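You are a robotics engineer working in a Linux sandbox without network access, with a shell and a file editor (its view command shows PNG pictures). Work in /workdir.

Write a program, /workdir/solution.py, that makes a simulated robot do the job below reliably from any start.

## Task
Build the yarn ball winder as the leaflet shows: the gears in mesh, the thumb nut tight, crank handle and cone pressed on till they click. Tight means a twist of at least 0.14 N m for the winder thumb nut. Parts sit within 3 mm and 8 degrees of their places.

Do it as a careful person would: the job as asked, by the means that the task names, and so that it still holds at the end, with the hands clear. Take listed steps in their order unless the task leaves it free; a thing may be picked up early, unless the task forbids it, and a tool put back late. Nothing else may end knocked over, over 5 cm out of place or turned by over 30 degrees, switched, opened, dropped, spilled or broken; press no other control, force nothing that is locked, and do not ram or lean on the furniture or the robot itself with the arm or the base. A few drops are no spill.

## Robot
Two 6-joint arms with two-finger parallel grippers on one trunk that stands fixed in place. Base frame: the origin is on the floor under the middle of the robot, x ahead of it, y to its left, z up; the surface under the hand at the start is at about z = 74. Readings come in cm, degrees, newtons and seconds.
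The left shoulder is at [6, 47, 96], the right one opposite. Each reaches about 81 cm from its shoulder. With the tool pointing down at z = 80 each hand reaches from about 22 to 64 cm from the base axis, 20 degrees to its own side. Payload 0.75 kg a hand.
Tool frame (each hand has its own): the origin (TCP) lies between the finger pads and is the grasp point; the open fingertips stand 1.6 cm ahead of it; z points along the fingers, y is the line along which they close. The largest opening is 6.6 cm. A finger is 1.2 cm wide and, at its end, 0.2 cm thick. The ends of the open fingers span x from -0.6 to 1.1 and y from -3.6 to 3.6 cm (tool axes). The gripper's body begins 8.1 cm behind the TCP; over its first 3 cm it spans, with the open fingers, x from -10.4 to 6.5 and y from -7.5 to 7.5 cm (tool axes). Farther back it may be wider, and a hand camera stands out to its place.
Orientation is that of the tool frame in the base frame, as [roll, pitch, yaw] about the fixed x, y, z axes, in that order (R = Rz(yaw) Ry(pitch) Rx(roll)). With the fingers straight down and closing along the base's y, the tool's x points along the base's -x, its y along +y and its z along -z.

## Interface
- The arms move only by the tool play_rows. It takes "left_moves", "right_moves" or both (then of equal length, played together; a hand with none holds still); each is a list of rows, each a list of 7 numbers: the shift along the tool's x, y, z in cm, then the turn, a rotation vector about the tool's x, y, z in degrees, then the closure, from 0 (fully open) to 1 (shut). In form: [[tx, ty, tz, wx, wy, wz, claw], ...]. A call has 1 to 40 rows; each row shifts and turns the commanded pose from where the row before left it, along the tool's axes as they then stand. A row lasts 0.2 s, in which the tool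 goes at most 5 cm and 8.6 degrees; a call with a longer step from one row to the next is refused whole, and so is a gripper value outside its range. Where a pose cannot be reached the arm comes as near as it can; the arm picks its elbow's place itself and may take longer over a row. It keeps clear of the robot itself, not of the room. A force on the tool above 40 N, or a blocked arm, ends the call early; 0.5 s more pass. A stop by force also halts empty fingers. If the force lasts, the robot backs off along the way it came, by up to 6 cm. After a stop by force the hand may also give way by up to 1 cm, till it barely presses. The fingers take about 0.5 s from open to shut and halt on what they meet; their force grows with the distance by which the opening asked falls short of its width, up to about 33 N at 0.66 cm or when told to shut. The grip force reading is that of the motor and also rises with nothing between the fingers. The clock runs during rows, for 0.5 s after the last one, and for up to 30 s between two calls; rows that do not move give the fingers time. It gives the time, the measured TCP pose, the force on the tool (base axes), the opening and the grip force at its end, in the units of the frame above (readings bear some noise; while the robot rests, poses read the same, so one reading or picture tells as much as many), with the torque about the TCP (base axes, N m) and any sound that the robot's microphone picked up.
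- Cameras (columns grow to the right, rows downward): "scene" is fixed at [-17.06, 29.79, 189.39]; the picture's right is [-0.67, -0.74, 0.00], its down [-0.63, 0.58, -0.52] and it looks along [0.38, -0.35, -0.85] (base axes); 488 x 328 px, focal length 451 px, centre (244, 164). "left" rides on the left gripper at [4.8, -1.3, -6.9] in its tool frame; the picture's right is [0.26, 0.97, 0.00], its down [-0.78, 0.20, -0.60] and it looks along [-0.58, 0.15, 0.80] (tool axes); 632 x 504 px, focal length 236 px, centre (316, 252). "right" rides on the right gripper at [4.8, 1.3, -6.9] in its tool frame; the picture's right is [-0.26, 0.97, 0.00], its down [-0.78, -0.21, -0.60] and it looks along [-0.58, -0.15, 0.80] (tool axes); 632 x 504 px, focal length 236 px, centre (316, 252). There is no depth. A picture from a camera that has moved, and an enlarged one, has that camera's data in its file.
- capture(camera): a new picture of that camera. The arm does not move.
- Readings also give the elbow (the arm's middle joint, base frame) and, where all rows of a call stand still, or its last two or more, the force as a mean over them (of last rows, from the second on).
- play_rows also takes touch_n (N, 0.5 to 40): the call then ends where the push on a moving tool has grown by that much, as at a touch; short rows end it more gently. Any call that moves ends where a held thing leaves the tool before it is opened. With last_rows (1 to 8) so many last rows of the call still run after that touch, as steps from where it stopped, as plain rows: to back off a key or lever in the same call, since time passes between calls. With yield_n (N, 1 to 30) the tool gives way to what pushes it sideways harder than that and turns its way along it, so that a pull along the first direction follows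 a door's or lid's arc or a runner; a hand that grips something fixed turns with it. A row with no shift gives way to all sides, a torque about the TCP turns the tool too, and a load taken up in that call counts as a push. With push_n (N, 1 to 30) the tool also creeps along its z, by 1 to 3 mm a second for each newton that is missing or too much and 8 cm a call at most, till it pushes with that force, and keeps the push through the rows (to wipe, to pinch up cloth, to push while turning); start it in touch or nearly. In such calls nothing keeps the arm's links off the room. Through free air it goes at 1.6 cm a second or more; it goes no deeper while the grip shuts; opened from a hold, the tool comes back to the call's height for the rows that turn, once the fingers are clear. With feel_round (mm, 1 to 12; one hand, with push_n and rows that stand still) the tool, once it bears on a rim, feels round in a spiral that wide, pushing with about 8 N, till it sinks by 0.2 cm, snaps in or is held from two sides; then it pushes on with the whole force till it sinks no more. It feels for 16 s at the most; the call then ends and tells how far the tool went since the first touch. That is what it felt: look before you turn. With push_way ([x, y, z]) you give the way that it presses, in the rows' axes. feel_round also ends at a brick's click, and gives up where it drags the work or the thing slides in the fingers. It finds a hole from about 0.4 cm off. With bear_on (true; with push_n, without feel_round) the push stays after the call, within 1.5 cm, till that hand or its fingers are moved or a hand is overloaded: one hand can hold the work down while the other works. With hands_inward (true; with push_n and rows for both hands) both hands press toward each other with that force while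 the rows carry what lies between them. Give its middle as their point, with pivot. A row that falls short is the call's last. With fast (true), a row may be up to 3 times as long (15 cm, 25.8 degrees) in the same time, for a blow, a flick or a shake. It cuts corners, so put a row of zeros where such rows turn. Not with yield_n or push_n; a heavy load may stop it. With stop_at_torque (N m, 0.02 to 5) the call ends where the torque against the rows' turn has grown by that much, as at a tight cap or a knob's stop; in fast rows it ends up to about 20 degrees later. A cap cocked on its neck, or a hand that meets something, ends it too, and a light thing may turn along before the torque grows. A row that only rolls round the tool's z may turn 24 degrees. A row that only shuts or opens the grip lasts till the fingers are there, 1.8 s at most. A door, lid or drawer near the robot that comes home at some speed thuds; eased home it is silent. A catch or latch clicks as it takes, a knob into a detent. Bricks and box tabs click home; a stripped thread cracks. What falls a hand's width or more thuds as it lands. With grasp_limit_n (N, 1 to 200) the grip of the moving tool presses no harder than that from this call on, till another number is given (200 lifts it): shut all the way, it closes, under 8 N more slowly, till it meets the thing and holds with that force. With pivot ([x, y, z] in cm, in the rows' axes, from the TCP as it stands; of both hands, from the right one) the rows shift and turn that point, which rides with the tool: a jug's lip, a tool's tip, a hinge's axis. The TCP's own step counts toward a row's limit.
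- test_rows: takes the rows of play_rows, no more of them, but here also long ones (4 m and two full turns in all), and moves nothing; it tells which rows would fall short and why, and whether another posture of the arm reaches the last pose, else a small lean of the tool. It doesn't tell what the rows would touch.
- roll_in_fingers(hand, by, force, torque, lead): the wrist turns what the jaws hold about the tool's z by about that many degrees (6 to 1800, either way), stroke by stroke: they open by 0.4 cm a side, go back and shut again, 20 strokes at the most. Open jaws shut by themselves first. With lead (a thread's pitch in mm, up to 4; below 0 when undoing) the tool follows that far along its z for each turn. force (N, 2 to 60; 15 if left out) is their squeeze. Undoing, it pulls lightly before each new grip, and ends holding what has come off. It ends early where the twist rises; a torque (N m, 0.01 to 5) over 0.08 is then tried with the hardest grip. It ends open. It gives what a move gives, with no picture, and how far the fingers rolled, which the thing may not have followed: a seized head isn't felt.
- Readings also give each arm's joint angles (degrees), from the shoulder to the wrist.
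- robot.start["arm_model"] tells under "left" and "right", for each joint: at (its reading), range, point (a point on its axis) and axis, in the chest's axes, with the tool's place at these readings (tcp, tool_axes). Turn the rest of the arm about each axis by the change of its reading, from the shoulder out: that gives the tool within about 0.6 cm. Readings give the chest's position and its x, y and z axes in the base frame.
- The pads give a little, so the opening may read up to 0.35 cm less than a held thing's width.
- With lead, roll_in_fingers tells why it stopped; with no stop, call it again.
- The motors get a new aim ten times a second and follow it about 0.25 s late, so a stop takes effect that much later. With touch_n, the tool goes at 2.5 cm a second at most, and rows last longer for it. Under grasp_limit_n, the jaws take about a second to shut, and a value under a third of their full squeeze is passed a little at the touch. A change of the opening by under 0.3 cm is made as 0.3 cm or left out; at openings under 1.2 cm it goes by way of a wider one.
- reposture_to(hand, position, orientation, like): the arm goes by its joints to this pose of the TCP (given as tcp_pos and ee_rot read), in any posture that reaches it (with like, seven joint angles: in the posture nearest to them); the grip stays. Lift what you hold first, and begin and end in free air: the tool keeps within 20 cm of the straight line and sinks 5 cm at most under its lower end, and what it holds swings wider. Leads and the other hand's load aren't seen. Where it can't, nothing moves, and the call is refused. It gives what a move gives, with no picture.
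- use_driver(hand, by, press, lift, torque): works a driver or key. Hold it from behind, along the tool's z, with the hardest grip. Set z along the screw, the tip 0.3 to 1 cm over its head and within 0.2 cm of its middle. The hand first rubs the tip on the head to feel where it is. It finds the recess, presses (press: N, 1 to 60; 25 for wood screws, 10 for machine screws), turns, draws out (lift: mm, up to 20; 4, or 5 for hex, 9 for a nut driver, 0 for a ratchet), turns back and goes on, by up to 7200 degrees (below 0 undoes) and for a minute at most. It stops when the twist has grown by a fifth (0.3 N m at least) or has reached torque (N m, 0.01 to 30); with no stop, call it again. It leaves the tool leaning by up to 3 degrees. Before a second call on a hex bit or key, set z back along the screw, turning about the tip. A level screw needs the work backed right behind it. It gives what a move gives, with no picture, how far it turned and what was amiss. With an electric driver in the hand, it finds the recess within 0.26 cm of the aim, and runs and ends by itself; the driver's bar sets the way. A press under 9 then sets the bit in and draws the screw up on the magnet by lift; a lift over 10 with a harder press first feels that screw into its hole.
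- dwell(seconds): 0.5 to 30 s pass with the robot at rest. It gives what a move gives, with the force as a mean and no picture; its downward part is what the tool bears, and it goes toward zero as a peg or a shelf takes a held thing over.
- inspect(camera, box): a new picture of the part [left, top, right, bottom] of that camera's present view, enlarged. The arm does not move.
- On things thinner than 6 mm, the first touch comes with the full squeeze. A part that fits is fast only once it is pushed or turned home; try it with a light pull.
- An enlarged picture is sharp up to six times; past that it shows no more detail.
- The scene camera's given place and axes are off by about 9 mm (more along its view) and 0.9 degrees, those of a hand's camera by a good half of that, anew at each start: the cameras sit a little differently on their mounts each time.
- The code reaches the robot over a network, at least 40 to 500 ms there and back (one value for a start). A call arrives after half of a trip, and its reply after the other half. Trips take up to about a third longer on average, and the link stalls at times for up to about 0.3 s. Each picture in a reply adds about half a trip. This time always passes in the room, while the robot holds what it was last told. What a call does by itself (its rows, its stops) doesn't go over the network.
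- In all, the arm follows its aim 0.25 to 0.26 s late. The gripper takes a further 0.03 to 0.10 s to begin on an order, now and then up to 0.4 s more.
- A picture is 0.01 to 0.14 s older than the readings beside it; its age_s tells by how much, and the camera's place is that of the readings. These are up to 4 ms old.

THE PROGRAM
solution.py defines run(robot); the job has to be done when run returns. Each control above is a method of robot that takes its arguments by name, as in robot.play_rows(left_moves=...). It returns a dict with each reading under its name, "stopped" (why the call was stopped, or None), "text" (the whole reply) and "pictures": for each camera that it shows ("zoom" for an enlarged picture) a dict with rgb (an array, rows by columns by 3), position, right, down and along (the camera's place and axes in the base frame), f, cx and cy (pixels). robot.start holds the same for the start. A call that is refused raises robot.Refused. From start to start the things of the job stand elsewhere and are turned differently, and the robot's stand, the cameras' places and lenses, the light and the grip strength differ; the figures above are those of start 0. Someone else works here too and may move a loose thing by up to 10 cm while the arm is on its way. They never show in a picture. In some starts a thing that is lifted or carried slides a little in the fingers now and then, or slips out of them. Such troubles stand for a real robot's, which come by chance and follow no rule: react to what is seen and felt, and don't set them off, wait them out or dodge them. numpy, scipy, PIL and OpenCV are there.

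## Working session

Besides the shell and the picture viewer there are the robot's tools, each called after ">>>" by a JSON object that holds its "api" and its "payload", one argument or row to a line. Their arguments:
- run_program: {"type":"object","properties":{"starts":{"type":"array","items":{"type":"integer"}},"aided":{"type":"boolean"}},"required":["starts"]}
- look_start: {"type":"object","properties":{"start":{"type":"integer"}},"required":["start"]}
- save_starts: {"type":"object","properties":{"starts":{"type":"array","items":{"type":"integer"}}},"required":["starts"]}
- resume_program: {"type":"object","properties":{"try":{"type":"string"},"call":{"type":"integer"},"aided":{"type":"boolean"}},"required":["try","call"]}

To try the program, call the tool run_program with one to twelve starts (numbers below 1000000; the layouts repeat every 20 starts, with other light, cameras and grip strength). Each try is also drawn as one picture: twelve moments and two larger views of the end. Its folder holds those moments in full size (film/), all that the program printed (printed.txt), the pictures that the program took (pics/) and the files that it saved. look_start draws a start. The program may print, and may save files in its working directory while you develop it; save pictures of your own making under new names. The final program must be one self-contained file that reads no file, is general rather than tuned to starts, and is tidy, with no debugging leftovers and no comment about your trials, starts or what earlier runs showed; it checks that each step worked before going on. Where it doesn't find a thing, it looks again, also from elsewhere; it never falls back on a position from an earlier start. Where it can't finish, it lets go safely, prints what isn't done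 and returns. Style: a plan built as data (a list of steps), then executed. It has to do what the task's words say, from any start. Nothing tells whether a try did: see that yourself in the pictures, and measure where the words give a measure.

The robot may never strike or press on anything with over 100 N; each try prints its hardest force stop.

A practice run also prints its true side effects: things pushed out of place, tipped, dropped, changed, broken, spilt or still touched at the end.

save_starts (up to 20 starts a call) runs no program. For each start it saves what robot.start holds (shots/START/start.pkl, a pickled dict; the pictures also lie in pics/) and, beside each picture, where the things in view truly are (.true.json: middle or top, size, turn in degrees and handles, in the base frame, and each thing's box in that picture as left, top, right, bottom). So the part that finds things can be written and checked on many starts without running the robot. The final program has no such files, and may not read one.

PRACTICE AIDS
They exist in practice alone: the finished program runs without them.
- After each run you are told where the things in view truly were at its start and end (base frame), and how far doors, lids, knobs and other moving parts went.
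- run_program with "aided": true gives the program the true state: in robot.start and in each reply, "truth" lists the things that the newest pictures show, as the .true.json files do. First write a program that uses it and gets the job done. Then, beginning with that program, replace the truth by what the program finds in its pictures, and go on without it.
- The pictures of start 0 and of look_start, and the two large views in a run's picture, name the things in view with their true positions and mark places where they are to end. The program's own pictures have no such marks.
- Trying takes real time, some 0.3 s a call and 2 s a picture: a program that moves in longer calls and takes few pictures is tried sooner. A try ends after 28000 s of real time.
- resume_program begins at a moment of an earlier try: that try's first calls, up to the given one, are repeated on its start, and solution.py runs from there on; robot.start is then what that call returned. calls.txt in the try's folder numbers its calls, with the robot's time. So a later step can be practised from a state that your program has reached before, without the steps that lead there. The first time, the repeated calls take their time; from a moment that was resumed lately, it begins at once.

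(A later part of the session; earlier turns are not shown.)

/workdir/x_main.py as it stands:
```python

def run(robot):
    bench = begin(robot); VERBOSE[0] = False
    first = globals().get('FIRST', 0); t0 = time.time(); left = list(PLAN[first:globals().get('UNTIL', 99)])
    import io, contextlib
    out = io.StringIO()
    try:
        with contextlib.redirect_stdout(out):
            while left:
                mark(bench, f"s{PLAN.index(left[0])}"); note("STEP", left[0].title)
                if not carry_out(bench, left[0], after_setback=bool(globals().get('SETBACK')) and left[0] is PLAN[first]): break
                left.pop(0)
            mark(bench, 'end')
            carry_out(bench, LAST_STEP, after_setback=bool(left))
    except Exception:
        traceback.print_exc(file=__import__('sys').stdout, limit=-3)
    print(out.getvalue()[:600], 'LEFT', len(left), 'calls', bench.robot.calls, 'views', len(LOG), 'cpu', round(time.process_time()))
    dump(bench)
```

```bash
cd /workdir && cat m/h_looking.py dv3.py; pkill -f t21.py; sort -n /tmp/a.txt /tmp/b.txt; ./build.sh x_dev.py x_main.py && echo built
```

```text
# ---------------------------------------------------------------- looking

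OVERVIEWS = {"right": [((27, -36, 106), 15, 0), ((41, -38, 106), 15, 12), ((44, -18, 106), 15, 28),
                       ((38, -12, 104), 20, 8), ((26, -10, 106), 15, 0)],
             "left": [((27, 16, 106), -15, 0), ((41, 16, 106), -15, 14)]}
SECOND_VIEWS = {"right": [((30, -46, 101), 0, 0), ((48, -40, 101), 0, 20), ((48, -24, 101), 40, 25),
                          ((34, -24, 101), -20, 0), ((42, -4, 101), 50, 25)],
                "left": [((46, 18, 101), -30, 28), ((40, 2, 101), -50, 25), ((28, 4, 101), -30, 0)]}
WANTED = ((LARGE_GEAR, 1), (HOLDER, 1), (GUIDE, 1), (SMALL_GEAR, 1), (CONE, 1), (SPACER, 2), (NUT, 1), (CRANK, 1))
CONVINCING = 0.6


def enlarged(arm, box):
    return arm.robot.inspect(camera=arm.side, box=[int(edge) for edge in box])["pictures"]["zoom"]


def look(arm, points):
    """A view that is enlarged as far as it can be and still show the points."""
    size = arm.picture_size
    local = apply(invert(arm.pose @ arm.mount(arm.errors)), points)
    pixels = np.clip(local[:, :2] / np.maximum(local[:, 2:], 1) * arm.focal + size / 2, 0, size)
    span = size * np.clip(((np.ptp(pixels, axis=0) + 24) / size).max(), 0.25, 1)
    corner = np.clip((pixels.min(0) + pixels.max(0) - span) / 2, 0, size - span)
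    return View(arm, enlarged(arm, np.r_[corner, corner + span].round()))


def surroundings(thing, margin):
    """The corners of a box that reaches margin beyond the thing, sideways."""
    corners = apply(thing.pose, thing.shape.corners)
    return np.concatenate([corners + [x, y, 0] for x in (-margin, margin) for y in (-margin, margin)])


def overview(arm):
    """All that the camera sees beyond the fingers, put together from two enlarged halves."""
    width, height = arm.picture_size
    halves = [enlarged(arm, (left, 0, left + width / 2, height / 2)) for left in (0, width / 2)]
    left, right = [np.asarray(half["rgb"], float) for half in halves]
    right *= np.median((left[:, -1] + 1) / (right[:, 0] + 1), axis=0)
    return View(arm, {**halves[0], "rgb": np.hstack([left, right]).clip(0, 255).astype(np.uint8)})


def sweep(bench, stations, fingers=None):
    """Overviews from all the stations. If given, fingers collects close views of each hand's fingertips."""
    views = []
    for arm in bench.arms:
        for number, station in enumerate(stations[arm.side]):
            bench.travel(arm, hand_pose(*station))
            if arm.claw:
                arm.grip(FULL_OPENING)
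            views.append(overview(arm))
            if fingers is not None and number < 3:
                fingers[arm].append(View(arm, enlarged(arm, np.r_[0.25 * arm.picture_size, 0.75 * arm.picture_size])))
    return views


def vantages(bench, arm, point, distance):
    """Reachable, clear hand poses from which the camera sees the point at that distance, past the fingers."""
    mount = arm.mount(arm.errors)
    aim = apply(mount, unit(np.array([0, -0.45, 1])) * distance)
    poses = np.array([hand_pose(point, heading, tilt) @ frame(place=-aim)
                      for heading in range(-180, 180, 20) for tilt in (0, 12, 24, 36, 48, -12, -24, -36)])
    poses = poses[joint_room(joints_for(arm.shoulder, poses)) > 6 * DEG]
    return poses[bench.room(poses, hand_points(FULL_OPENING)) > 1] if len(poses) else poses


def varied(arm, poses, count):
    """That many of the poses, in postures as different as may be."""
    if not len(poses):
        return []
    joints, chosen = joints_for(arm.shoulder, poses) * [2, 2, 2, 1, 1, 0.5], []
    apart = np.linalg.norm(joints - np.median(joints, axis=0), axis=1) * -1
    while len(chosen) < min(count, len(poses)):
        chosen.append(apart.argmax())
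        apart = np.linalg.norm(joints[:, None] - joints[chosen], axis=2).min(1)
    return sorted(poses[chosen], key=lambda pose: joints_for(arm.shoulder, pose)[5])


def calibrate_on_base(bench, views, fingers, reaches):
    for reach in reaches:
        fits = [(view, sight_base(view, bench.base, (), reach)) for view in views]
        calibrate(bench.arms, bench.base, fingers + [sighting(view, BASE.shape, found) for view, found in fits
                                                     if found.score > 0.4 and found.count > 90])
        for view in views:
            view.update()
    bench.home = bench.base.pose


def find_things(bench, views):
    """Adds what is still missing, as far as the views show it. Returns whether nothing is missing then."""
    for kind, count in WANTED:
        finds = candidates(bench, views, kind) if len(bench.named(kind.name)) < count else ()
        for find in finds:
            thing, known = Thing(kind, settled(kind, find.pose)), bench.named(kind.name)
            if len(known) < count and all(np.linalg.norm(thing.middle - other.middle) > 1.5 for other in known):
                bench.things.append(thing)
    return all(len(bench.named(kind.name)) == count for kind, count in WANTED)


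def candidates(bench, views, kind):
    """Convincing finds of the kind, the likeliest first."""
    def convincing(finds):
        return [find for find in finds if find.merit > CONVINCING]

    screens = bench.things
    if kind is HOLDER:
        return convincing(detect(views, FULL_HOLDER, screens)) or convincing(detect(views, HOLDER, screens))
    in_holder = [holder.pose @ GUIDE_IN_HOLDER for holder in bench.named(HOLDER.name) if kind is GUIDE]
    tops = [apply(bench.base.pose, (x, 0, DECK)) for x in (-9, 0, 9)]
    tops += [apply(gear.pose, (x, 0, 1)) for gear in bench.named(LARGE_GEAR.name) for x in (-4, 4)]
    return (convincing([Find(pose, merit_of(views, kind, pose, screens)) for pose in in_holder])
            or convincing(detect(views, kind, screens, tops[:3] * (kind.colour == BASE.colour)))
            or convincing(detect(views, kind, screens, tops, count=0)))


def seek_missing(bench):
    """Seeks what is missing: first around the place where a part was lost, then all over the table."""
    arm, lost, views = bench.arm, bench.lost, []
    bench.floor, bench.lost = HIGH_FLOOR, None
    try:
        for pose in varied(arm, vantages(bench, arm, lost.middle, 30), 2) if lost else ():
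            bench.travel(arm, pose)
            arm.grip(FULL_OPENING)
            views.append(look(arm, surroundings(lost, 11)))
        for stations in (OVERVIEWS, SECOND_VIEWS):
            if find_things(bench, views):
                return
            views += sweep(bench, stations)
        find_things(bench, views)
    finally:
        bench.floor = LOW_FLOOR


def survey(bench):
    """Finds the base, calibrates both arms on it, and finds all the parts."""
    for arm in bench.arms:
        arm.anchor()
    del bench.things[1:]
    close_views = {arm: [] for arm in bench.arms}
    views = sweep(bench, OVERVIEWS, close_views)
    fingers = [sight_fingers(close_views[arm])[0] for arm in bench.arms]
    pose = find_base(views)
    if pose is None:
        views += sweep(bench, SECOND_VIEWS)
        pose = find_base(views)
    if pose is None:
        raise Setback("the base is nowhere to be seen")
    bench.base = Thing(BASE, pose)
    calibrate_on_base(bench, views, fingers, (5, 1.5))
    leaflet = find_leaflet(max(views, key=lambda view: view.camera[0, 2]))
    bench.things += [bench.base] + ([] if leaflet is None else [Thing(LEAFLET, leaflet)])
    of_base = []
    for arm, count in zip(bench.arms[::-1], (4, 6)):
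        for pose in varied(arm, vantages(bench, arm, bench.base.middle, 25), count):
            bench.travel(arm, pose)
            of_base.append(look(arm, surroundings(bench.base, 1)))
    calibrate_on_base(bench, views + of_base, fingers, (3, 1, 0.4))
    if not find_things(bench, views + of_base):
        find_things(bench, views + of_base + sweep(bench, SECOND_VIEWS))
    bench.floor = LOW_FLOOR
import glob,pickle,sys,time,copy
exec(''.join(open(f).read() for f in sorted(glob.glob('/workdir/m/[a-w]_*.py')))+open('/workdir/x_dev.py').read())
from dv import mont
def load(run): return pickle.load(open(sorted(glob.glob(f'/workdir/runs/{run}*/log.pkl'))[-1],'rb'))
class Fake:
    class Refused(Exception): pass
    def __init__(s,lens=None):
        s.start=pickle.load(open('/workdir/shots/0/start.pkl','rb'))
def bench_at(st):
    b=Bench(Fake()); restore(b,st,True); return b
def view_at(L,i,bench=None):
    p=L['views'][i]; b=bench or bench_at(p['state']); a=[a for a in b.arms if a.side==p['side']][0]
    a.joints,a.opening=p['joints'],p['opening']
    v=View(a,dict(rgb=cv2.imdecode(p['rgb'],1),f=p['f'],cx=p['cx'],cy=p['cy'])); v.number=i; return b,v
def overlay(v,things,k=1,screens=None):
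    img=cv2.resize(v.rgb,None,fx=k,fy=k,interpolation=cv2.INTER_CUBIC)
    for t in things:
        if len(t.shape.points)+len(t.shape.flanks)==0: continue
        for u in v.edges(t.shape,t.pose,[o for o in (things if screens is None else screens) if o is not t])[1]: cv2.circle(img,tuple((((u*k)-.5)*16).astype(int)),14,(0,255,0),-1,cv2.LINE_AA,4)
    cv2.putText(img,str(getattr(v,'number','')),(4,22),0,.7,(255,255,0),2)
    return img
def show(run,idx,cols=3,scale=.66,later=0,plain=False):
    L=load(run); ims=[]
    for i in idx:
        i%=len(L['views']); st=L['views'][min(i+later,len(L['views'])-1)]['state'] if later<99 else list(L['states'].values())[-1][1]
        b,v=view_at(L,i,bench_at(st)); ims.append(overlay(v,[] if plain else b.things))
    mont(ims,cols,scale)
if __name__=='__main__':
    show(sys.argv[1],eval(sys.argv[2]),*map(eval,sys.argv[3:]))
4 [coneR36/66^] spa:R0/0(0.7) spa:R32/32^R0/0(0.6) lar:R0/0(0.3) sma:R0/0(0.5) thu:R24/24^R0/0(0.1) cra:R35/52^R0/0(0.2) con:R0/0(0.2) yar:L40/40(4.0) 66s
8 spa:R0/0(0.7) spa:R0/0(0.9) lar:R0/0(0.3) sma:R8/8(0.7) thu:R0/0(0.2) cra:L8/8_R47/40^R0/0(0.2) con:R51/52^R0/0(0.2) yar:L32/32(2.6) 59s
9 [crank L39/22_] spa:R8/8(0.9) spa:L24/24^R0/0(0.6) lar:R0/0(0.4) sma:R8/8(0.6) thu:R0/0(0.7) cra:L41/46^R0/0(0.2) con:R51/52^R8/8(0.4) yar:L24/24(2.3) 74s
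12 spa:R0/0(0.6) spa:R0/0(0.7) lar:R0/0(0.5) sma:R24/24(2.2) thu:R0/0(0.1) cra:R9/9_R41/46^R0/0(0.2) con:R51/52^R0/0(0.1) yar:L58/32_R50/40(3.8) 56s
13 spa:R8/8(0.9) spa:R0/0(0.6) lar:R0/0(0.3) sma:R8/8(0.6) thu:R0/0(0.2) cra:R11/11_R41/46^R0/0(0.3) con:R51/52^R8/8(0.4) yar:L24/24(2.0) 57s
built
```

>>> {"api": "run_program", "payload": {
  "starts": [0,1,8]
}}

```text
start 0: the program ran to its end; ended at 1165 s after 627 calls; force stops 0; side effects: none; picture: runs/024_start0/film.png
truly, at the start (base frame, cm): brass spacer middle [31.8, 10.5, 74.5], turned 23.0 degrees; brass spacer middle [22.8, -25.4, 74.5], turned 44.0 degrees; large gear middle [38.0, -42.6, 75.7], turned 104.0 degrees; small gear middle [49.3, -2.7, 76.0], turned 88.0 degrees; yarn guide middle [45.2, 13.0, 80.0], turned -90.0 degrees; winder thumb nut middle [21.4, -6.6, 74.6], turned -87.0 degrees; crank handle middle [40.6, -4.1, 76.9], turned -117.0 degrees; winding cone middle [52.4, -18.4, 76.6], turned -33.0 degrees; parts holder middle [45.2, 10.0, 75.6], turned -90.0 degrees; safety pin box middle [42.5, 29.0, 74.8], turned -97.0 degrees; leaflet middle [67.1, -6.3, 87.3], turned -90.0 degrees; teal mailer right inner wall middle [32.8, 37.7, 74.1], turned to 0.0 degrees (shut 90.0, open 0.0); teal mailer right wall top middle [32.8, 41.4, 74.1], turned to 0.0 degrees (shut 90.0, open 0.0); teal mailer right outer wall middle [32.8, 45.2, 74.1], turned to 0.0 degrees (shut 90.0, open 0.0)
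truly, at the end (base frame, cm): brass spacer middle [38.2, -9.5, 76.5], turned -36.0 degrees; large gear middle [38.2, -18.7, 78.7], turned 159.0 degrees; small gear middle [38.2, -9.5, 79.0], turned 101.0 degrees; yarn guide middle [38.2, -1.3, 80.2], turned -90.0 degrees; winder thumb nut middle [38.2, -18.7, 80.6], turned -100.0 degrees; crank handle middle [34.1, -17.1, 80.7], turned 47.0 degrees; winding cone middle [38.2, -9.5, 83.8], turned -130.0 degrees; teal mailer right inner wall middle [32.8, 37.7, 74.1], turned to 0.0 degrees (shut 90.0, open 0.0); teal mailer right wall top middle [32.8, 41.4, 74.1], turned to 0.0 degrees (shut 90.0, open 0.0); teal mailer right outer wall middle [32.8, 45.2, 74.1], turned to 0.0 degrees (shut 90.0, open 0.0); safety pin box middle [42.5, 29.0, 74.8], turned -97.0 degrees; teal mailer right front ear middle [23.1, 46.1, 74.1], turned to -0.0 degrees (shut 90.0, open 0.0); teal mailer right back ear middle [42.5, 46.1, 74.1], turned to 0.0 degrees (shut 90.0, open 0.0); teal mailer front wall middle [23.0, 59.0, 74.1], turned to 0.0 degrees (shut 90.0, open 0.0); teal mailer middle [32.8, 59.0, 74.1], turned -90.0 degrees; parts holder middle [44.8, 10.4, 75.6], turned -88.0 degrees
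truly, parts that move: teal mailer right inner wall turns from 90 (shut) to 0 (open) degrees: 0 at the start, 0 to 0 on the way, 0 at the end; teal mailer right wall top turns from 90 (shut) to 0 (open) degrees: 0 at the start, 0 to 0 on the way, 0 at the end; teal mailer right outer wall turns from 90 (shut) to 0 (open) degrees: 0 at the start, 0 to 0 on the way, 0 at the end; teal mailer right front ear turns from 90 (shut) to 0 (open) degrees: -0 at the start, -0 to -0 on the way, -0 at the end; teal mailer right back ear turns from 90 (shut) to 0 (open) degrees: 0 at the start, 0 to 0 on the way, 0 at the end; teal mailer front wall turns from 90 (shut) to 0 (open) degrees: 0 at the start, 0 to 0 on the way, 0 at the end; teal mailer right lid wing turns from 90 (shut) to 0 (open) degrees: 0 at the start, 0 to 0 on the way, 0 at the end
spacer on the plain axle: the right arm stopped in row 25 (right hand): the held thing left the tool; the commanded pose is now the measured one
thumb nut screwed on tight: the thumb nut does not slide on
yarn guide in its slot: the yarn guide does not slide on
yarn guide in its slot: the yarn guide does not slide on
 LEFT 0 calls 627 views 209 cpu 168

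start 1: the program ran to its end; ended at 1096 s after 580 calls; force stops 0; side effects: none; picture: runs/024_start1/film.png
truly, at the start (base frame, cm): brass spacer middle [42.6, 9.2, 74.5], turned -38.0 degrees; brass spacer middle [59.5, -14.1, 74.5], turned -99.0 degrees; large gear middle [55.4, -37.5, 75.7], turned -177.0 degrees; small gear middle [59.4, -2.3, 76.0], turned -80.0 degrees; yarn guide middle [54.7, 15.2, 80.0], turned -105.0 degrees; winder thumb nut middle [37.1, 3.8, 74.6], turned 152.0 degrees; crank handle middle [31.7, 10.2, 74.9], turned 133.0 degrees; winding cone middle [60.8, -20.8, 76.6], turned 33.0 degrees; parts holder middle [54.0, 12.3, 75.6], turned -105.0 degrees; safety pin box middle [52.5, 29.0, 74.8], turned -97.0 degrees; teal mailer right inner wall middle [42.8, 37.7, 74.1], turned to 0.0 degrees (shut 90.0, open 0.0); teal mailer right wall top middle [42.8, 41.4, 74.1], turned to 0.0 degrees (shut 90.0, open 0.0); teal mailer right front ear middle [33.1, 46.1, 74.1], turned to -0.0 degrees (shut 90.0, open 0.0); teal mailer right outer wall middle [42.8, 45.2, 74.1], turned to 0.0 degrees (shut 90.0, open 0.0)
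truly, at the end (base frame, cm): brass spacer middle [48.2, -18.7, 76.5], turned -95.0 degrees; brass spacer middle [48.2, -9.5, 76.5], turned -77.0 degrees; large gear middle [48.2, -18.7, 78.7], turned -154.0 degrees; small gear middle [48.2, -9.5, 79.0], turned -9.0 degrees; yarn guide middle [48.2, -1.3, 80.2], turned -90.0 degrees; winder thumb nut middle [48.2, -18.7, 80.6], turned 110.0 degrees; crank handle middle [44.3, -20.6, 80.7], turned 42.0 degrees; winding cone middle [48.2, -9.5, 83.8], turned -147.0 degrees; teal mailer right front ear middle [33.1, 46.1, 74.1], turned to -0.0 degrees (shut 90.0, open 0.0); teal mailer right inner wall middle [42.8, 37.7, 74.1], turned to 0.0 degrees (shut 90.0, open 0.0); teal mailer right wall top middle [42.8, 41.4, 74.1], turned to 0.0 degrees (shut 90.0, open 0.0); teal mailer right outer wall middle [42.8, 45.2, 74.1], turned to 0.0 degrees (shut 90.0, open 0.0); safety pin box middle [52.5, 29.0, 74.8], turned -97.0 degrees; teal mailer front wall middle [33.0, 59.0, 74.1], turned to 0.0 degrees (shut 90.0, open 0.0); teal mailer middle [42.8, 59.0, 74.1], turned -90.0 degrees
truly, parts that move: teal mailer right inner wall turns from 90 (shut) to 0 (open) degrees: 0 at the start, 0 to 0 on the way, 0 at the end; teal mailer right wall top turns from 90 (shut) to 0 (open) degrees: 0 at the start, 0 to 0 on the way, 0 at the end; teal mailer right front ear turns from 90 (shut) to 0 (open) degrees: -0 at the start, -0 to -0 on the way, -0 at the end; teal mailer right outer wall turns from 90 (shut) to 0 (open) degrees: 0 at the start, 0 to 0 on the way, 0 at the end; teal mailer front wall turns from 90 (shut) to 0 (open) degrees: 0 at the start, 0 to 0 on the way, 0 at the end; teal mailer right lid wing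 turns from 90 (shut) to 0 (open) degrees: 0 at the start, 0 to 0 on the way, 0 at the end
thumb nut screwed on tight: the thumb nut does not slide on
thumb nut screwed on tight: the thumb nut lies otherwise than it did
thumb nut screwed on tight: the thumb nut lies otherwise than it did
 LEFT 0 calls 580 views 191 cpu 152

start 8: the program ran to its end; ended at 1124 s after 584 calls; force stops 0; side effects: none; picture: runs/024_start8/film.png
truly, at the start (base frame, cm): brass spacer middle [28.2, -26.9, 74.5], turned 57.0 degrees; brass spacer middle [27.6, 6.3, 74.5], turned -172.0 degrees; large gear middle [54.9, -32.5, 75.7], turned -5.0 degrees; small gear middle [39.3, 2.5, 76.0], turned 67.0 degrees; yarn guide middle [54.0, 1.8, 80.0], turned -77.0 degrees; winder thumb nut middle [34.2, -23.7, 74.6], turned 176.0 degrees; crank handle middle [54.2, 18.0, 74.9], turned -5.0 degrees; winding cone middle [30.5, -48.0, 76.6], turned -105.0 degrees; parts holder middle [54.7, -1.1, 75.6], turned -77.0 degrees; safety pin box middle [47.5, 24.0, 74.8], turned -97.0 degrees; teal mailer right inner wall middle [37.8, 32.7, 74.1], turned to 0.0 degrees (shut 90.0, open 0.0); teal mailer right wall top middle [37.8, 36.4, 74.1], turned to 0.0 degrees (shut 90.0, open 0.0); teal mailer right outer wall middle [37.8, 40.2, 74.1], turned to 0.0 degrees (shut 90.0, open 0.0); teal mailer right front ear middle [28.1, 41.1, 74.1], turned to -0.0 degrees (shut 90.0, open 0.0)
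truly, at the end (base frame, cm): brass spacer middle [43.2, -23.7, 76.5], turned 100.0 degrees; large gear middle [43.2, -23.7, 78.7], turned 20.0 degrees; small gear middle [43.2, -14.5, 79.0], turned 57.0 degrees; yarn guide middle [43.2, -6.3, 80.2], turned -87.0 degrees; winder thumb nut middle [43.2, -23.7, 80.6], turned 153.0 degrees; crank handle middle [47.3, -22.2, 80.7], turned -96.0 degrees; winding cone middle [43.2, -14.5, 83.8], turned -158.0 degrees; teal mailer right front ear middle [28.1, 41.1, 74.1], turned to -0.0 degrees (shut 90.0, open 0.0); teal mailer right inner wall middle [37.8, 32.7, 74.1], turned to 0.0 degrees (shut 90.0, open 0.0); teal mailer right wall top middle [37.8, 36.4, 74.1], turned to 0.0 degrees (shut 90.0, open 0.0); teal mailer right outer wall middle [37.8, 40.2, 74.1], turned to 0.0 degrees (shut 90.0, open 0.0); teal mailer front wall middle [28.0, 54.0, 74.1], turned to 0.0 degrees (shut 90.0, open 0.0); safety pin box middle [47.5, 24.0, 74.8], turned -97.0 degrees; teal mailer right back ear middle [47.5, 41.1, 74.1], turned to 0.0 degrees (shut 90.0, open 0.0); teal mailer middle [37.8, 54.0, 74.1], turned -90.0 degrees; teal mailer back wall middle [47.6, 54.0, 74.1], turned to -0.0 degrees (shut 90.0, open 0.0)
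truly, parts that move: teal mailer right inner wall turns from 90 (shut) to 0 (open) degrees: 0 at the start, 0 to 0 on the way, 0 at the end; teal mailer right wall top turns from 90 (shut) to 0 (open) degrees: 0 at the start, 0 to 0 on the way, 0 at the end; teal mailer right outer wall turns from 90 (shut) to 0 (open) degrees: 0 at the start, 0 to 0 on the way, 0 at the end; teal mailer right front ear turns from 90 (shut) to 0 (open) degrees: -0 at the start, -0 to -0 on the way, -0 at the end; teal mailer front wall turns from 90 (shut) to 0 (open) degrees: 0 at the start, 0 to 0 on the way, 0 at the end; teal mailer right back ear turns from 90 (shut) to 0 (open) degrees: 0 at the start, 0 to 0 on the way, 0 at the end; teal mailer right lid wing turns from 90 (shut) to 0 (open) degrees: 0 at the start, 0 to 0 on the way, 0 at the end; teal mailer back wall turns from 90 (shut) to 0 (open) degrees: -0 at the start, -0 to -0 on the way, -0 at the end
thumb nut screwed on tight: the thumb nut lies otherwise than it did
thumb nut screwed on tight: the thumb nut lies otherwise than it did
crank handle pressed on to the large gear's pin: the crank handle does not slide on
yarn guide in its slot: the yarn guide does not slide on
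yarn guide in its slot: the yarn guide does not slide on
yarn guide in its slot: the yarn guide does not slide on
yarn guide in its slot: the yarn guide does not slide on
yarn guide in its slot: the yarn guide does not slide on
yarn guide in its slot: the yarn guide does not slide on
yarn guide in its slot: the yarn gui LEFT 1 calls 584 views 208 cpu 160
```

```bash
cd /workdir; grep -v " gear \(large\|small\)\| base base" runs/024_start0/notes.txt | cut -c1-170
```

```text
c0 v-1 STEP find the base and the parts
c52 v23 STEP make room around the base
c52 v23 move crank handle left take table 41 46 2.49 3.22 [41.23 -3.34 76.91] [26.   0.5 74. ] 0
c57 v24 loose crank handle s0.54 n66 d[-0.2  -0.03  0.08] [ 0.6 -0.1  0.1]
c59 v25 loose crank handle s0.53 n62 d[ 0.01 -0.02 -0.04] [-0.3  0.1  0.1]
c62 v25 arrive [-0.09 -0.01 -0.12]
c63 v25 grip 1.75 1.92
c65 v26 held crank handle s0.44 n50 d[-0.17 -0.14  0.04] [-0.2  1.1  1.6]
c65 v26 move crank handle left held table 41 47 1.49 3.00 [40.79 -3.42 77.99] [26.   0.5 74. ] 0
c68 v27 held crank handle s0.49 n46 d[0.11 0.17 0.03] [-0.9  0.   0.3]
c72 v27 down [-0.   -0.09  0.12] [-0.26  0.2  -0.1 ]
c76 v28 loose crank handle s0.69 n66 d[-0.07 -0.06  0.18] [-0.4  0.  -0. ]
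c76 v28 STEP spacer on the plain axle
c76 v28 move spacer right take seat 8 8 0.84 3.50 [ 23.6  -25.03  74.5 ] [38.72 -8.82 75.96] 0
c81 v29 loose spacer s0.74 n112 d[-0.01 -0.06  0.02] [-0.3  0.   0. ]
c83 v30 loose spacer s0.75 n112 d[-0.04 -0.05  0.03] [-0.   0.1 -0.2]
c84 v30 arrive [0.01 0.1  0.02]
c85 v30 grip 2.09 2.20
c87 v31 held spacer s0.77 n79 d[-0.03  0.13 -0.01] [ 0.5 -0.  -0. ]
c87 v31 move spacer right held seat 8 8 0.59 3.40 [ 23.46 -25.24  75.99] [38.72 -8.82 75.96] 0
c89 v31 SETBACK the right arm stopped in row 25 (right hand): the held thing left the tool; the commanded pose is now the measured one
c149 v48 move spacer right take seat 16 16 1.56 3.50 [31.99 11.01 74.5 ] [38.72 -8.82 75.96] 0
c155 v49 loose spacer s0.82 n113 d[ 0.09  0.08 -0.03] [-0.2  0.2  0.1]
c157 v50 loose spacer s0.79 n112 d[-0.02  0.02 -0.01] [ 0.1  0.1 -0.3]
c159 v50 arrive [-0.05  0.04 -0.  ]
c160 v50 grip 2.07 2.20
c162 v51 held spacer s0.77 n79 d[-0.14  0.07  0.01] [ 0.1  0.2 -0. ]
c162 v51 move spacer right held seat 15 16 0.92 3.40 [31.78 10.83 74.89] [38.72 -8.82 75.96] 0
c164 v52 held spacer s0.76 n79 d[-0.  0. -0.] [0. 0. 0.]
c165 v53 miss [0.   0.15 0.35] [ 0.14 -0.2   0.09]
c169 v54 held spacer s0.75 n79 d[ 0. -0. -0.] [-0. -0. -0.]
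c170 v55 miss [-0.06  0.04 -0.06] [ 0.07 -0.15 -0.02]
c173 v55 lined [0.01 0.07 4.58]
c175 v56 held spacer s0.76 n79 d[-0.  0.  0.] [ 0. -0. -0.]
c176 v57 lower 3.37 [0.02 0.02 3.47] [-0.07  0.31 -0.08] [0.5 0.9 4. ]
c178 v58 held spacer s0.79 n61 d[-0. -0.  0.] [-0.  0.  0.]
c179 v59 lower -0.20 [0.01 0.03 0.04] [-0.51  0.02 -0.09] [-1.8 -1.1  7.7]
c184 v61 over spacer s0.83 n95 d[0.   0.03 0.05] [-0.  -0.5 -0. ] 0.05
c184 v61 STEP spacer on the threaded axle
c207 v68 move spacer right take seat 0 1 0.60 3.50 [ 36.39 -11.96  76.5 ] [ 38.92 -18.11  75.89] 1
c212 v69 loose spacer s0.71 n112 d[-0.19 -0.04 -0.02] [ 0.1  0.1 -0. ]
c214 v70 loose spacer s0.74 n112 d[-0.03 -0.02  0.04] [0.  0.1 0. ]
c215 v70 arrive [-0.07 -0.02 -0.15]
c216 v70 grip 2.09 2.20
c218 v71 held spacer s0.76 n83 d[-0.   -0.   -0.03] [-0.1  0.1  0. ]
c218 v71 move spacer right held table 1 0 0.53 3.40 [ 36.   -12.18  77.54] [ 26.  -14.5  74. ] 0
c220 v72 held spacer s0.80 n79 d[ 0.    0.   -0.01] [ 0. -0. -0.]
c222 v72 down [0.21 0.37 0.04] [ 0.47 -0.21  0.32]
c226 v73 loose spacer s0.81 n112 d[0.41 0.61 0.03] [-0.   0.1 -0. ]
c226 v73 move spacer right take seat 0 1 0.53 3.50 [ 26.41 -13.89  74.53] [ 38.92 -18.11  75.89] 1
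c230 v74 loose spacer s0.79 n112 d[-0.01  0.02  0.02] [ 0.   0.1 -0. ]
c232 v75 loose spacer s0.70 n112 d[-0.02 -0.05 -0.02] [-0.  0.  0.]
c233 v75 arrive [-0.05 -0.02  0.02]
c234 v75 grip 2.05 2.20
c236 v76 held spacer s0.80 n78 d[-0.01 -0.04 -0.  ] [ 0.   0.2 -0. ]
c236 v76 move spacer right held seat 1 0 0.39 3.30 [ 26.3  -14.13  75.86] [ 38.92 -18.11  75.89] 1
c238 v77 held spacer s0.79 n78 d[ 0. -0. -0.] [-0.1 -0.1 -0. ]
c239 v78 miss [-0.16  0.14  0.22] [ 0.19 -0.49 -0.22]
c243 v79 held spacer s0.78 n78 d[ 0. -0. -0.] [ 0. -0. -0.]
c244 v80 miss [0.04 0.04 0.  ] [ 0.14 -0.09  0.46]
c247 v80 lined [-0.04 -0.02  5.42]
c249 v81 held spacer s0.76 n78 d[-0.  0.  0.] [-0. -0.  0.]
c250 v82 lower 4.30 [0.01 0.01 4.32] [-0.35 -0.01  0.03] [0.8 1.7 4.4]
c252 v83 held spacer s0.77 n60 d[ 0.  0. -0.] [ 0.1 -0.   0. ]
c253 v84 lower -0.20 [ 0.01 -0.01  0.03] [ 0.43 -0.53  0.18] [-0.2 -0.2  7.1]
c258 v86 over spacer s0.69 n94 d[ 0.01 -0.02  0.08] [ 0.  -0.3 -0. ] 0.08
c258 v86 STEP large gear on the threaded axle
c258 v86 move large gear right take seat 0 0 0.34 4.30 [ 39.27 -41.95  75.7 ] [ 38.8  -18.06  76.93] 0
c262 v87 loose large gear s0.86 n337 d[-0.38 -0.07 -0.06] [-0.2  0.2  0.1]
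c264 v88 loose large gear s0.80 n267 d[-0.03  0.01  0.01] [ 0.1  0.1 -0.1]
c265 v88 arrive [ 0.03 -0.04  0.06]
c266 v88 grip 2.84 3.00
c268 v89 held large gear s0.82 n190 d[ 0.03 -0.06  0.02] [ 0.2 -0.4 -0.2]
c268 v89 move large gear right held seat 0 1 0.10 4.10 [ 38.93 -42.14  77.25] [ 38.8  -18.06  76.93] 0
c270 v90 held large gear s0.77 n190 d[-0.01 -0.   -0.35] [ 0.1  0.1 -1.7]
c271 v91 miss [0.19 0.14 0.65] [-0.19 -0.8   2.36]
c274 v92 held large gear s0.78 n190 d[ 0. -0.  0.] [ 0.  0. -0.]
c275 v93 miss [-0.09 -0.14 -0.18] [ 0.38  0.06 -0.14]
c277 v93 lined [-0.02  0.03  4.55]
c279 v94 held large gear s0.80 n190 d[ 0. -0.  0.] [-0. -0. -0.]
c280 v95 lower 3.30 [-0.05 -0.07  3.26] [ 0.41 -0.31 -0.19] [1.5 0.9 3.3]
c282 v96 held large gear s0.78 n176 d[-0.  0. -0.] [-0.  0.  0.]
c283 v97 lower -0.20 [ 0.02 -0.01 -0.03] [-0.24 -0.29  0.18] [ 0.  -2.4  8. ]
c288 v99 over large gear s0.84 n317 d[ 0.02 -0.01 -0.03] [-0.1 -0.  -0.1] -0.03
c288 v99 STEP small gear on the plain axle, in mesh
c288 v99 move small gear right take seat 16 16 1.22 4.50 [49.84 -1.71 76.  ] [38.65 -8.86 76.92] 0
c292 v100 loose small gear s0.69 n176 d[-0.08 -0.13 -0.23] [-0.2  0.3  0.2]
c294 v101 loose small gear s0.65 n170 d[-0.01  0.02  0.08] [-0.1  0.2  0. ]
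c296 v101 arrive [-0.08  0.06 -0.09]
c297 v101 grip 3.04 3.20
c299 v102 held small gear s0.61 n127 d[0.07 0.05 0.03] [-0.1 -0.  -0.2]
c299 v102 move small gear right held seat 15 16 0.56 4.30 [49.9  -1.91 77.04] [38.65 -8.86 76.92] 0
c301 v103 held small gear s0.56 n127 d[-0.01 -0.    0.  ] [-0.  0.  0.]
c302 v104 miss [ 0.01  0.07 -0.01] [ 0.38 -0.22  0.34]
c305 v104 lined [-0.12 -0.08  3.46]
c307 v105 held small gear s0.57 n126 d[0.   0.01 0.  ] [-1.8  1.2  0.8]
c308 v106 lower 2.37 [-0.05 -0.01  2.56] [-1.67  1.13  1.01] [ 0.4 -0.5  4.7]
c310 v107 held small gear s0.60 n123 d[ 0.01 -0.    0.  ] [-0.2  0.1  0.5]
c311 v108 lower -0.20 [-0.02 -0.01  0.05] [-0.55  0.29  0.3 ] [-1.5 -1.5  8.5]
c316 v110 over small gear s0.65 n165 d[ 0.01  0.03 -0.03] [-0.1  0.   1. ] -0.03
c316 v110 STEP thumb nut screwed on tight
c316 v110 move thumb nut right take table 8 8 0.51 4.10 [21.75 -6.12 74.61] [ 26.  -14.5  74. ] 0
c320 v111 loose thumb nut s0.57 n97 d[ 0.19 -0.09  0.07] [-0.   0.2  0. ]
c322 v112 loose thumb nut s0.61 n97 d[-0.05 -0.05 -0.01] [-0.3  0.1  0.4]
c323 v112 arrive [-0.07  0.05  0.08]
c324 v112 grip 2.63 2.80
c326 v113 held thumb nut s0.64 n75 d[-0.06  0.05 -0.  ] [ 0.2 -0.1  0. ]
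c326 v113 move thumb nut right held table 8 8 0.35 3.90 [21.82 -6.26 76.22] [ 26.  -14.5  74. ] 0
c328 v114 held thumb nut s0.74 n75 d[-0. -0.  0.] [ 0.   0.1 -0. ]
c330 v114 down [-0.19 -0.26  0.02] [-0.57  0.27 -0.2 ]
c334 v115 loose thumb nut s0.62 n97 d[-0.15 -0.24  0.03] [0.1 0.4 0.1]
c334 v115 move thumb nut right take seat 0 0 0.11 4.10 [ 25.85 -14.74  74.64] [ 38.96 -18.16  79.81] 0
c338 v116 loose thumb nut s0.64 n97 d[-0.09  0.03  0.04] [-0.1 -0.2  0.2]
c340 v117 loose thumb nut s0.60 n97 d[-0.03 -0.04 -0.  ] [ 0. -0. -0.]
c341 v117 arrive [-0.08 -0.03 -0.16]
c342 v117 grip 2.68 2.80
c344 v118 held thumb nut s0.62 n78 d[-0.   -0.07 -0.01] [-0.2  0.1 -0. ]
c344 v118 move thumb nut right held seat 1 1 0.06 4.00 [ 25.7  -14.95  76.19] [ 38.96 -18.16  79.81] 0
c346 v119 held thumb nut s0.53 n78 d[ 0. -0. -0.] [ 0.  -0.1  0. ]
c347 v120 miss [-0.14  0.07  0.04] [ 0.05 -0.11  0.04]
c350 v120 lined [-0.02 -0.01  1.62]
c352 v121 held thumb nut s0.54 n78 d[-0. -0.  0.] [-0.1  0.1  0. ]
c353 v122 lower 0.63 [0.1  0.1  1.19] [ 0.2  -0.38  0.17] [-2.5 -1.2 11.9]
c353 v122 SETBACK the thumb nut does not slide on
c356 v122 move thumb nut right held seat 0 0 0.04 4.00 [ 38.78 -18.1   84.38] [ 38.85 -18.1   79.82] 0
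c358 v123 held thumb nut s0.54 n78 d[-0. -0. -0.] [-0.   0.1  0. ]
c359 v124 miss [-0.04 -0.07 -0.25] [-0.22  0.23  0.2 ]
c363 v125 held thumb nut s0.52 n77 d[-0.  0.  0.] [ 0.1 -0.  -0. ]
c364 v126 miss [ 0.05  0.   -0.07] [-0.13 -0.08 -0.  ]
c367 v126 lined [-0.09  0.02  1.58]
c369 v127 held thumb nut s0.54 n76 d[ 0.   -0.   -0.01] [-0.2 -0.3 -0. ]
c370 v128 lower 0.63 [-0.02  0.02  0.83] [-0.09 -0.21  0.09] [-3.5 -3.5  9.1]
c375 v130 over thumb nut s0.61 n97 d[-0.03  0.02  0.05] [-0.2 -0.   0. ] 0.88
c382 v130 stroke 0.88 False False 149.36 2.68
c386 v132 over thumb nut s0.73 n95 d[-0.    0.01 -0.09] [-0.1 -0.   0. ] 0.74
c390 v132 stroke 0.74 False False 149.66 2.66
c394 v134 over thumb nut s0.72 n95 d[-0.    0.01 -0.2 ] [-0.1 -0.   0. ] 0.63
c397 v134 stroke 0.63 False False 149.94 2.66
c401 v136 over thumb nut s0.70 n96 d[-0.    0.01 -0.3 ] [ 0. -0.  4.] 0.53
c406 v136 stroke 0.53 False False 149.63 2.61
c410 v138 over thumb nut s0.62 n96 d[-0.01  0.01 -0.41] [-0.1  0.1  4. ] 0.42
c413 v138 stroke 0.42 False False 149.58 2.61
c417 v140 over thumb nut s0.70 n95 d[ 0.    0.01 -0.51] [-0.1  0.1  4. ] 0.32
c421 v140 stroke 0.32 False False 149.49 2.61
c425 v142 over thumb nut s0.66 n95 d[-0.02  0.01 -0.63] [ 0.1  0.1 -0. ] 0.20
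c430 v142 stroke 0.20 False False 149.50 2.61
c434 v144 over thumb nut s0.61 n95 d[-0.    0.01 -0.72] [-0.1  0.1  0. ] 0.11
c437 v144 stroke 0.11 False True -84.87 2.61
c442 v146 over thumb nut s0.56 n95 d[-0.01  0.01 -0.75] [-0.2  0.2 -4. ] 0.08
c446 v146 torque 0.18 0.24 -149.00
c447 v146 torque 0.26 0.33 -147.02
c447 v146 stroke 0.08 True False -147.02 2.61
c451 v148 over thumb nut s0.59 n97 d[ 0.    0.01 -0.7 ] [-0.   0.3 -0. ] 0.13
c451 v148 STEP crank handle pressed on to the large gear's pin
c451 v148 move crank handle right take seat 0 0 0.21 3.22 [25.93  0.44 76.63] [ 34.6  -17.02  78.09] 0
c455 v149 loose crank handle s0.56 n59 d[ 0.27  0.27 -0.29] [ 0.3  0.1 -0.5]
c457 v150 loose crank handle s0.59 n64 d[-0.02 -0.02  0.1 ] [ 0.2  0.1 -0.4]
c458 v150 arrive [ 0.09  0.01 -0.09]
c459 v150 grip 1.60 1.92
c461 v151 held crank handle s0.63 n50 d[0.09 0.02 0.18] [-0.4  0.9  0.5]
c461 v151 move crank handle right held seat 1 1 0.08 2.90 [26.29  0.7  78.1 ] [ 34.6  -17.02  78.09] 0
c463 v152 held crank handle s0.66 n50 d[ 0.  0. -0.] [-0.  0. -0.]
c464 v153 miss [ 0.05 -0.03 -0.02] [-0.14  0.25 -0.01]
c467 v153 lined [ 0.12 -0.01  2.64]
c469 v154 held crank handle s0.63 n50 d[-0.  0.  0.] [ 0. -0.  0.]
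c470 v155 lower 1.40 [-0.01 -0.05  1.48] [-0.08  0.91 -0.49] [ 0.1 -0.3  3.8]
c472 v156 held crank handle s0.62 n51 d[-0.   -0.    0.02] [-0.7 -0.5 -0.2]
c473 v157 lower -0.08 [ 0.05 -0.03  0.25] [-0.46 -0.29 -0.79] [-0.5  0.8 10.8]
c478 v159 over crank handle s0.55 n59 d[ 0.04  0.   -0.01] [-0.2 -0.1  0. ] 0.11
c481 v161 over crank handle s0.44 n62 d[ 0.04 -0.01  0.04] [-0.1  0.3  0. ] 0.16
c486 v161 push 8 [-0.15  0.35 -0.16]  None
c487 v161 push 12 [-0.12  0.51 -0.18]  None
c488 v161 push 15 [-0.08  0.59 -0.26] snap None
c493 v163 over crank handle s0.43 n59 d[ 0.03 -0.01 -0.16] [-0.1 -0.1  0. ] -0.04
c493 v163 STEP cone pressed on to the small gear
c493 v163 move cone right take table 50 52 2.12 4.72 [ 53.2  -17.46  76.49] [ 48.5 -37.   74. ] 0
c497 v164 loose cone s0.72 n136 d[-0.2  -0.02 -0.07] [-0.2  0.1  0.3]
c499 v165 loose cone s0.72 n125 d[ 0.01 -0.01  0.02] [-0.3  0.1 -0.4]
c500 v165 arrive [-0.04 -0.03 -0.03]
c501 v165 grip 3.29 3.42
c503 v166 held cone s0.73 n76 d[-0.04 -0.06  0.01] [-0.4  0.1 -0.1]
c503 v166 move cone right held table 50 51 1.28 4.60 [ 52.91 -17.51  77.8 ] [ 51. -37.  74.] 0
c506 v167 held cone s0.70 n76 d[-0.01 -0.01  0.01] [-0.   0.1 -0. ]
c509 v167 down [ 0.16 -0.04  0.11] [ 0.41 -0.05 -0.36]
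c513 v168 loose cone s0.68 n136 d[ 0.22  0.02 -0.01] [-0.3  0.   0. ]
c513 v168 move cone right take seat 0 0 0.12 4.72 [ 51.22 -36.98  78.44] [38.66 -8.85 79.1 ] 0
c517 v169 loose cone s0.76 n135 d[ 0.06 -0.04  0.01] [ 0.2  0.2 -0.4]
c519 v170 loose cone s0.75 n134 d[-0.01 -0.    0.01] [ 0.1  0.  -0.1]
c521 v170 arrive [ 0.   -0.07  0.  ]
c522 v170 grip 3.42 3.42
c524 v171 held cone s0.76 n121 d[-0.05 -0.05 -0.03] [ 0.1  0.1 -0. ]
c524 v171 move cone right held seat 0 0 0.09 4.70 [ 51.22 -37.01  79.96] [38.66 -8.85 79.1 ] 0
c526 v172 held cone s0.76 n121 d[ 0.02 -0.01 -0.03] [-0.   0.1  0. ]
c527 v173 miss [ 0.27 -0.11  0.05] [-0.12 -0.27  0.24]
c529 v174 held cone s0.74 n121 d[-0.  0.  0.] [-0.  -0.1 -0. ]
c530 v175 miss [ 0.02 -0.02  0.03] [ 0.24  0.12 -0.4 ]
c533 v175 lined [0.09 0.01 2.1 ]
c535 v176 held cone s0.77 n121 d[-0.01  0.    0.  ] [-0.  -0.1 -0. ]
c536 v177 lower 1.05 [0.04 0.01 1.21] [ 0.19 -0.07 -0.05] [0.7 1.  4.6]
c538 v178 held cone s0.77 n121 d[ 0. -0. -0.] [0.  0.1 0. ]
c539 v179 lower 0.00 [ 0.04 -0.    0.22] [-0.02 -0.17  0.16] [-1.6 -2.8  5.1]
c544 v181 over cone s0.77 n134 d[0.01 0.01 0.07] [-0.1 -0.   0. ] 0.27
c547 v183 over cone s0.77 n131 d[0.03 0.01 0.1 ] [-0.1  0.   0. ] 0.30
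c553 v183 push 8 [0.12 0.21 0.16]  None
c554 v183 push 12 [0.21 0.31 0.15]  None
c555 v183 push 15 [0.27 0.39 0.11]  None
c556 v183 push 18 [0.34 0.48 0.08]  None
c557 v183 push 21 [0.35 0.48 0.06] snap None
c562 v185 over cone s0.77 n131 d[-0.02  0.02  0.02] [-0. -0.  0.] 0.22
c562 v185 STEP yarn guide in its slot
c562 v185 move yarn guide left take seat 8 8 0.43 3.20 [45.04 13.74 79.95] [38.62 -0.62 75.89] 0
c567 v186 loose yarn guide s0.78 n110 d[0.07 0.08 0.07] [ 0.  -0.1 -0. ]
c569 v187 loose yarn guide s0.74 n110 d[-0.01  0.03  0.04] [ 0.1  0.1 -0.8]
c572 v187 arrive [-0.24  0.19 -0.26]
c573 v187 grip 1.91 1.90
c575 v188 held yarn guide s0.68 n81 d[-0.21 -0.04 -0.03] [ 0.9 -1.1  0.8]
c575 v188 move yarn guide left held seat 7 9 0.38 3.20 [44.71 14.01 82.01] [38.62 -0.62 75.89] 0
c577 v189 held yarn guide s0.70 n80 d[-0.02  0.02  0.02] [-0.1 -0.2 -0.3]
c578 v190 miss [-0.24  0.06 -0.1 ] [0.28 0.25 0.19]
c583 v191 held yarn guide s0.71 n80 d[ 0. -0.  0.] [0.  0.1 0.3]
c584 v192 miss [ 0.01  0.01 -0.02] [-0.25 -0.18 -0.17]
c586 v192 lined [-0.02  0.    2.01]
c588 v193 held yarn guide s0.69 n80 d[-0.02  0.01 -0.02] [ 0.4  0.6 -0.4]
c589 v194 lower 0.80 [ 0.24 -0.1   1.64] [-0.    0.12 -0.57] [ 1.8 -2.   8.2]
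c589 v194 SETBACK the yarn guide does not slide on
c592 v194 move yarn guide left held seat 8 9 0.34 3.20 [38.53 -0.4  83.67] [38.55 -0.62 75.92] 0
c594 v195 held yarn guide s0.72 n90 d[-0.02  0.05  0.04] [-0.1  0.4 -1.8]
c595 v196 miss [ 0.19 -0.35  0.39] [-0.37 -0.39  2.01]
c601 v197 held yarn guide s0.71 n90 d[-0.01  0.02  0.03] [-0.2 -0.  -0. ]
c602 v198 miss [-0.01 -0.21  0.06] [-0.22 -0.02 -0.19]
c605 v198 lined [0.05 0.02 2.13]
c607 v199 held yarn guide s0.72 n80 d[0.01 0.01 0.  ] [0.1 0.1 1.5]
c608 v200 lower 0.80 [ 0.22 -0.15  1.72] [-0.33 -0.41  1.65] [-3.8  5.2  9.9]
c608 v200 SETBACK the yarn guide does not slide on
c611 v200 move yarn guide left held seat 8 9 0.34 3.20 [38.6  -0.61 84.05] [38.53 -0.61 75.9 ] 0
c613 v201 held yarn guide s0.70 n80 d[ 0.01 -0.04 -0.04] [0.6 0.2 0.5]
c614 v202 miss [-0.1   0.05 -0.09] [-0.35 -0.02 -0.69]
c615 v202 lined [0.04 0.01 1.86]
c617 v203 held yarn guide s0.71 n74 d[-0.01  0.02  0.02] [-0.3  0.1 -0.7]
c618 v204 lower 0.80 [-0.08  0.02  0.96] [-0.37  0.22 -0.77] [-6.   7.5  2.2]
c620 v205 held yarn guide s0.72 n81 d[-0.01  0.04  0.01] [-0.5 -0.  -0.4]
c621 v206 lower -0.20 [ 0.   -0.06  0.1 ] [-0.79  0.01 -0.63] [ 0.9 -1.5  7.3]
c626 v208 over yarn guide s0.81 n110 d[ 0.01 -0.03  0.11] [-0.2 -0.   0.3] 0.11
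```

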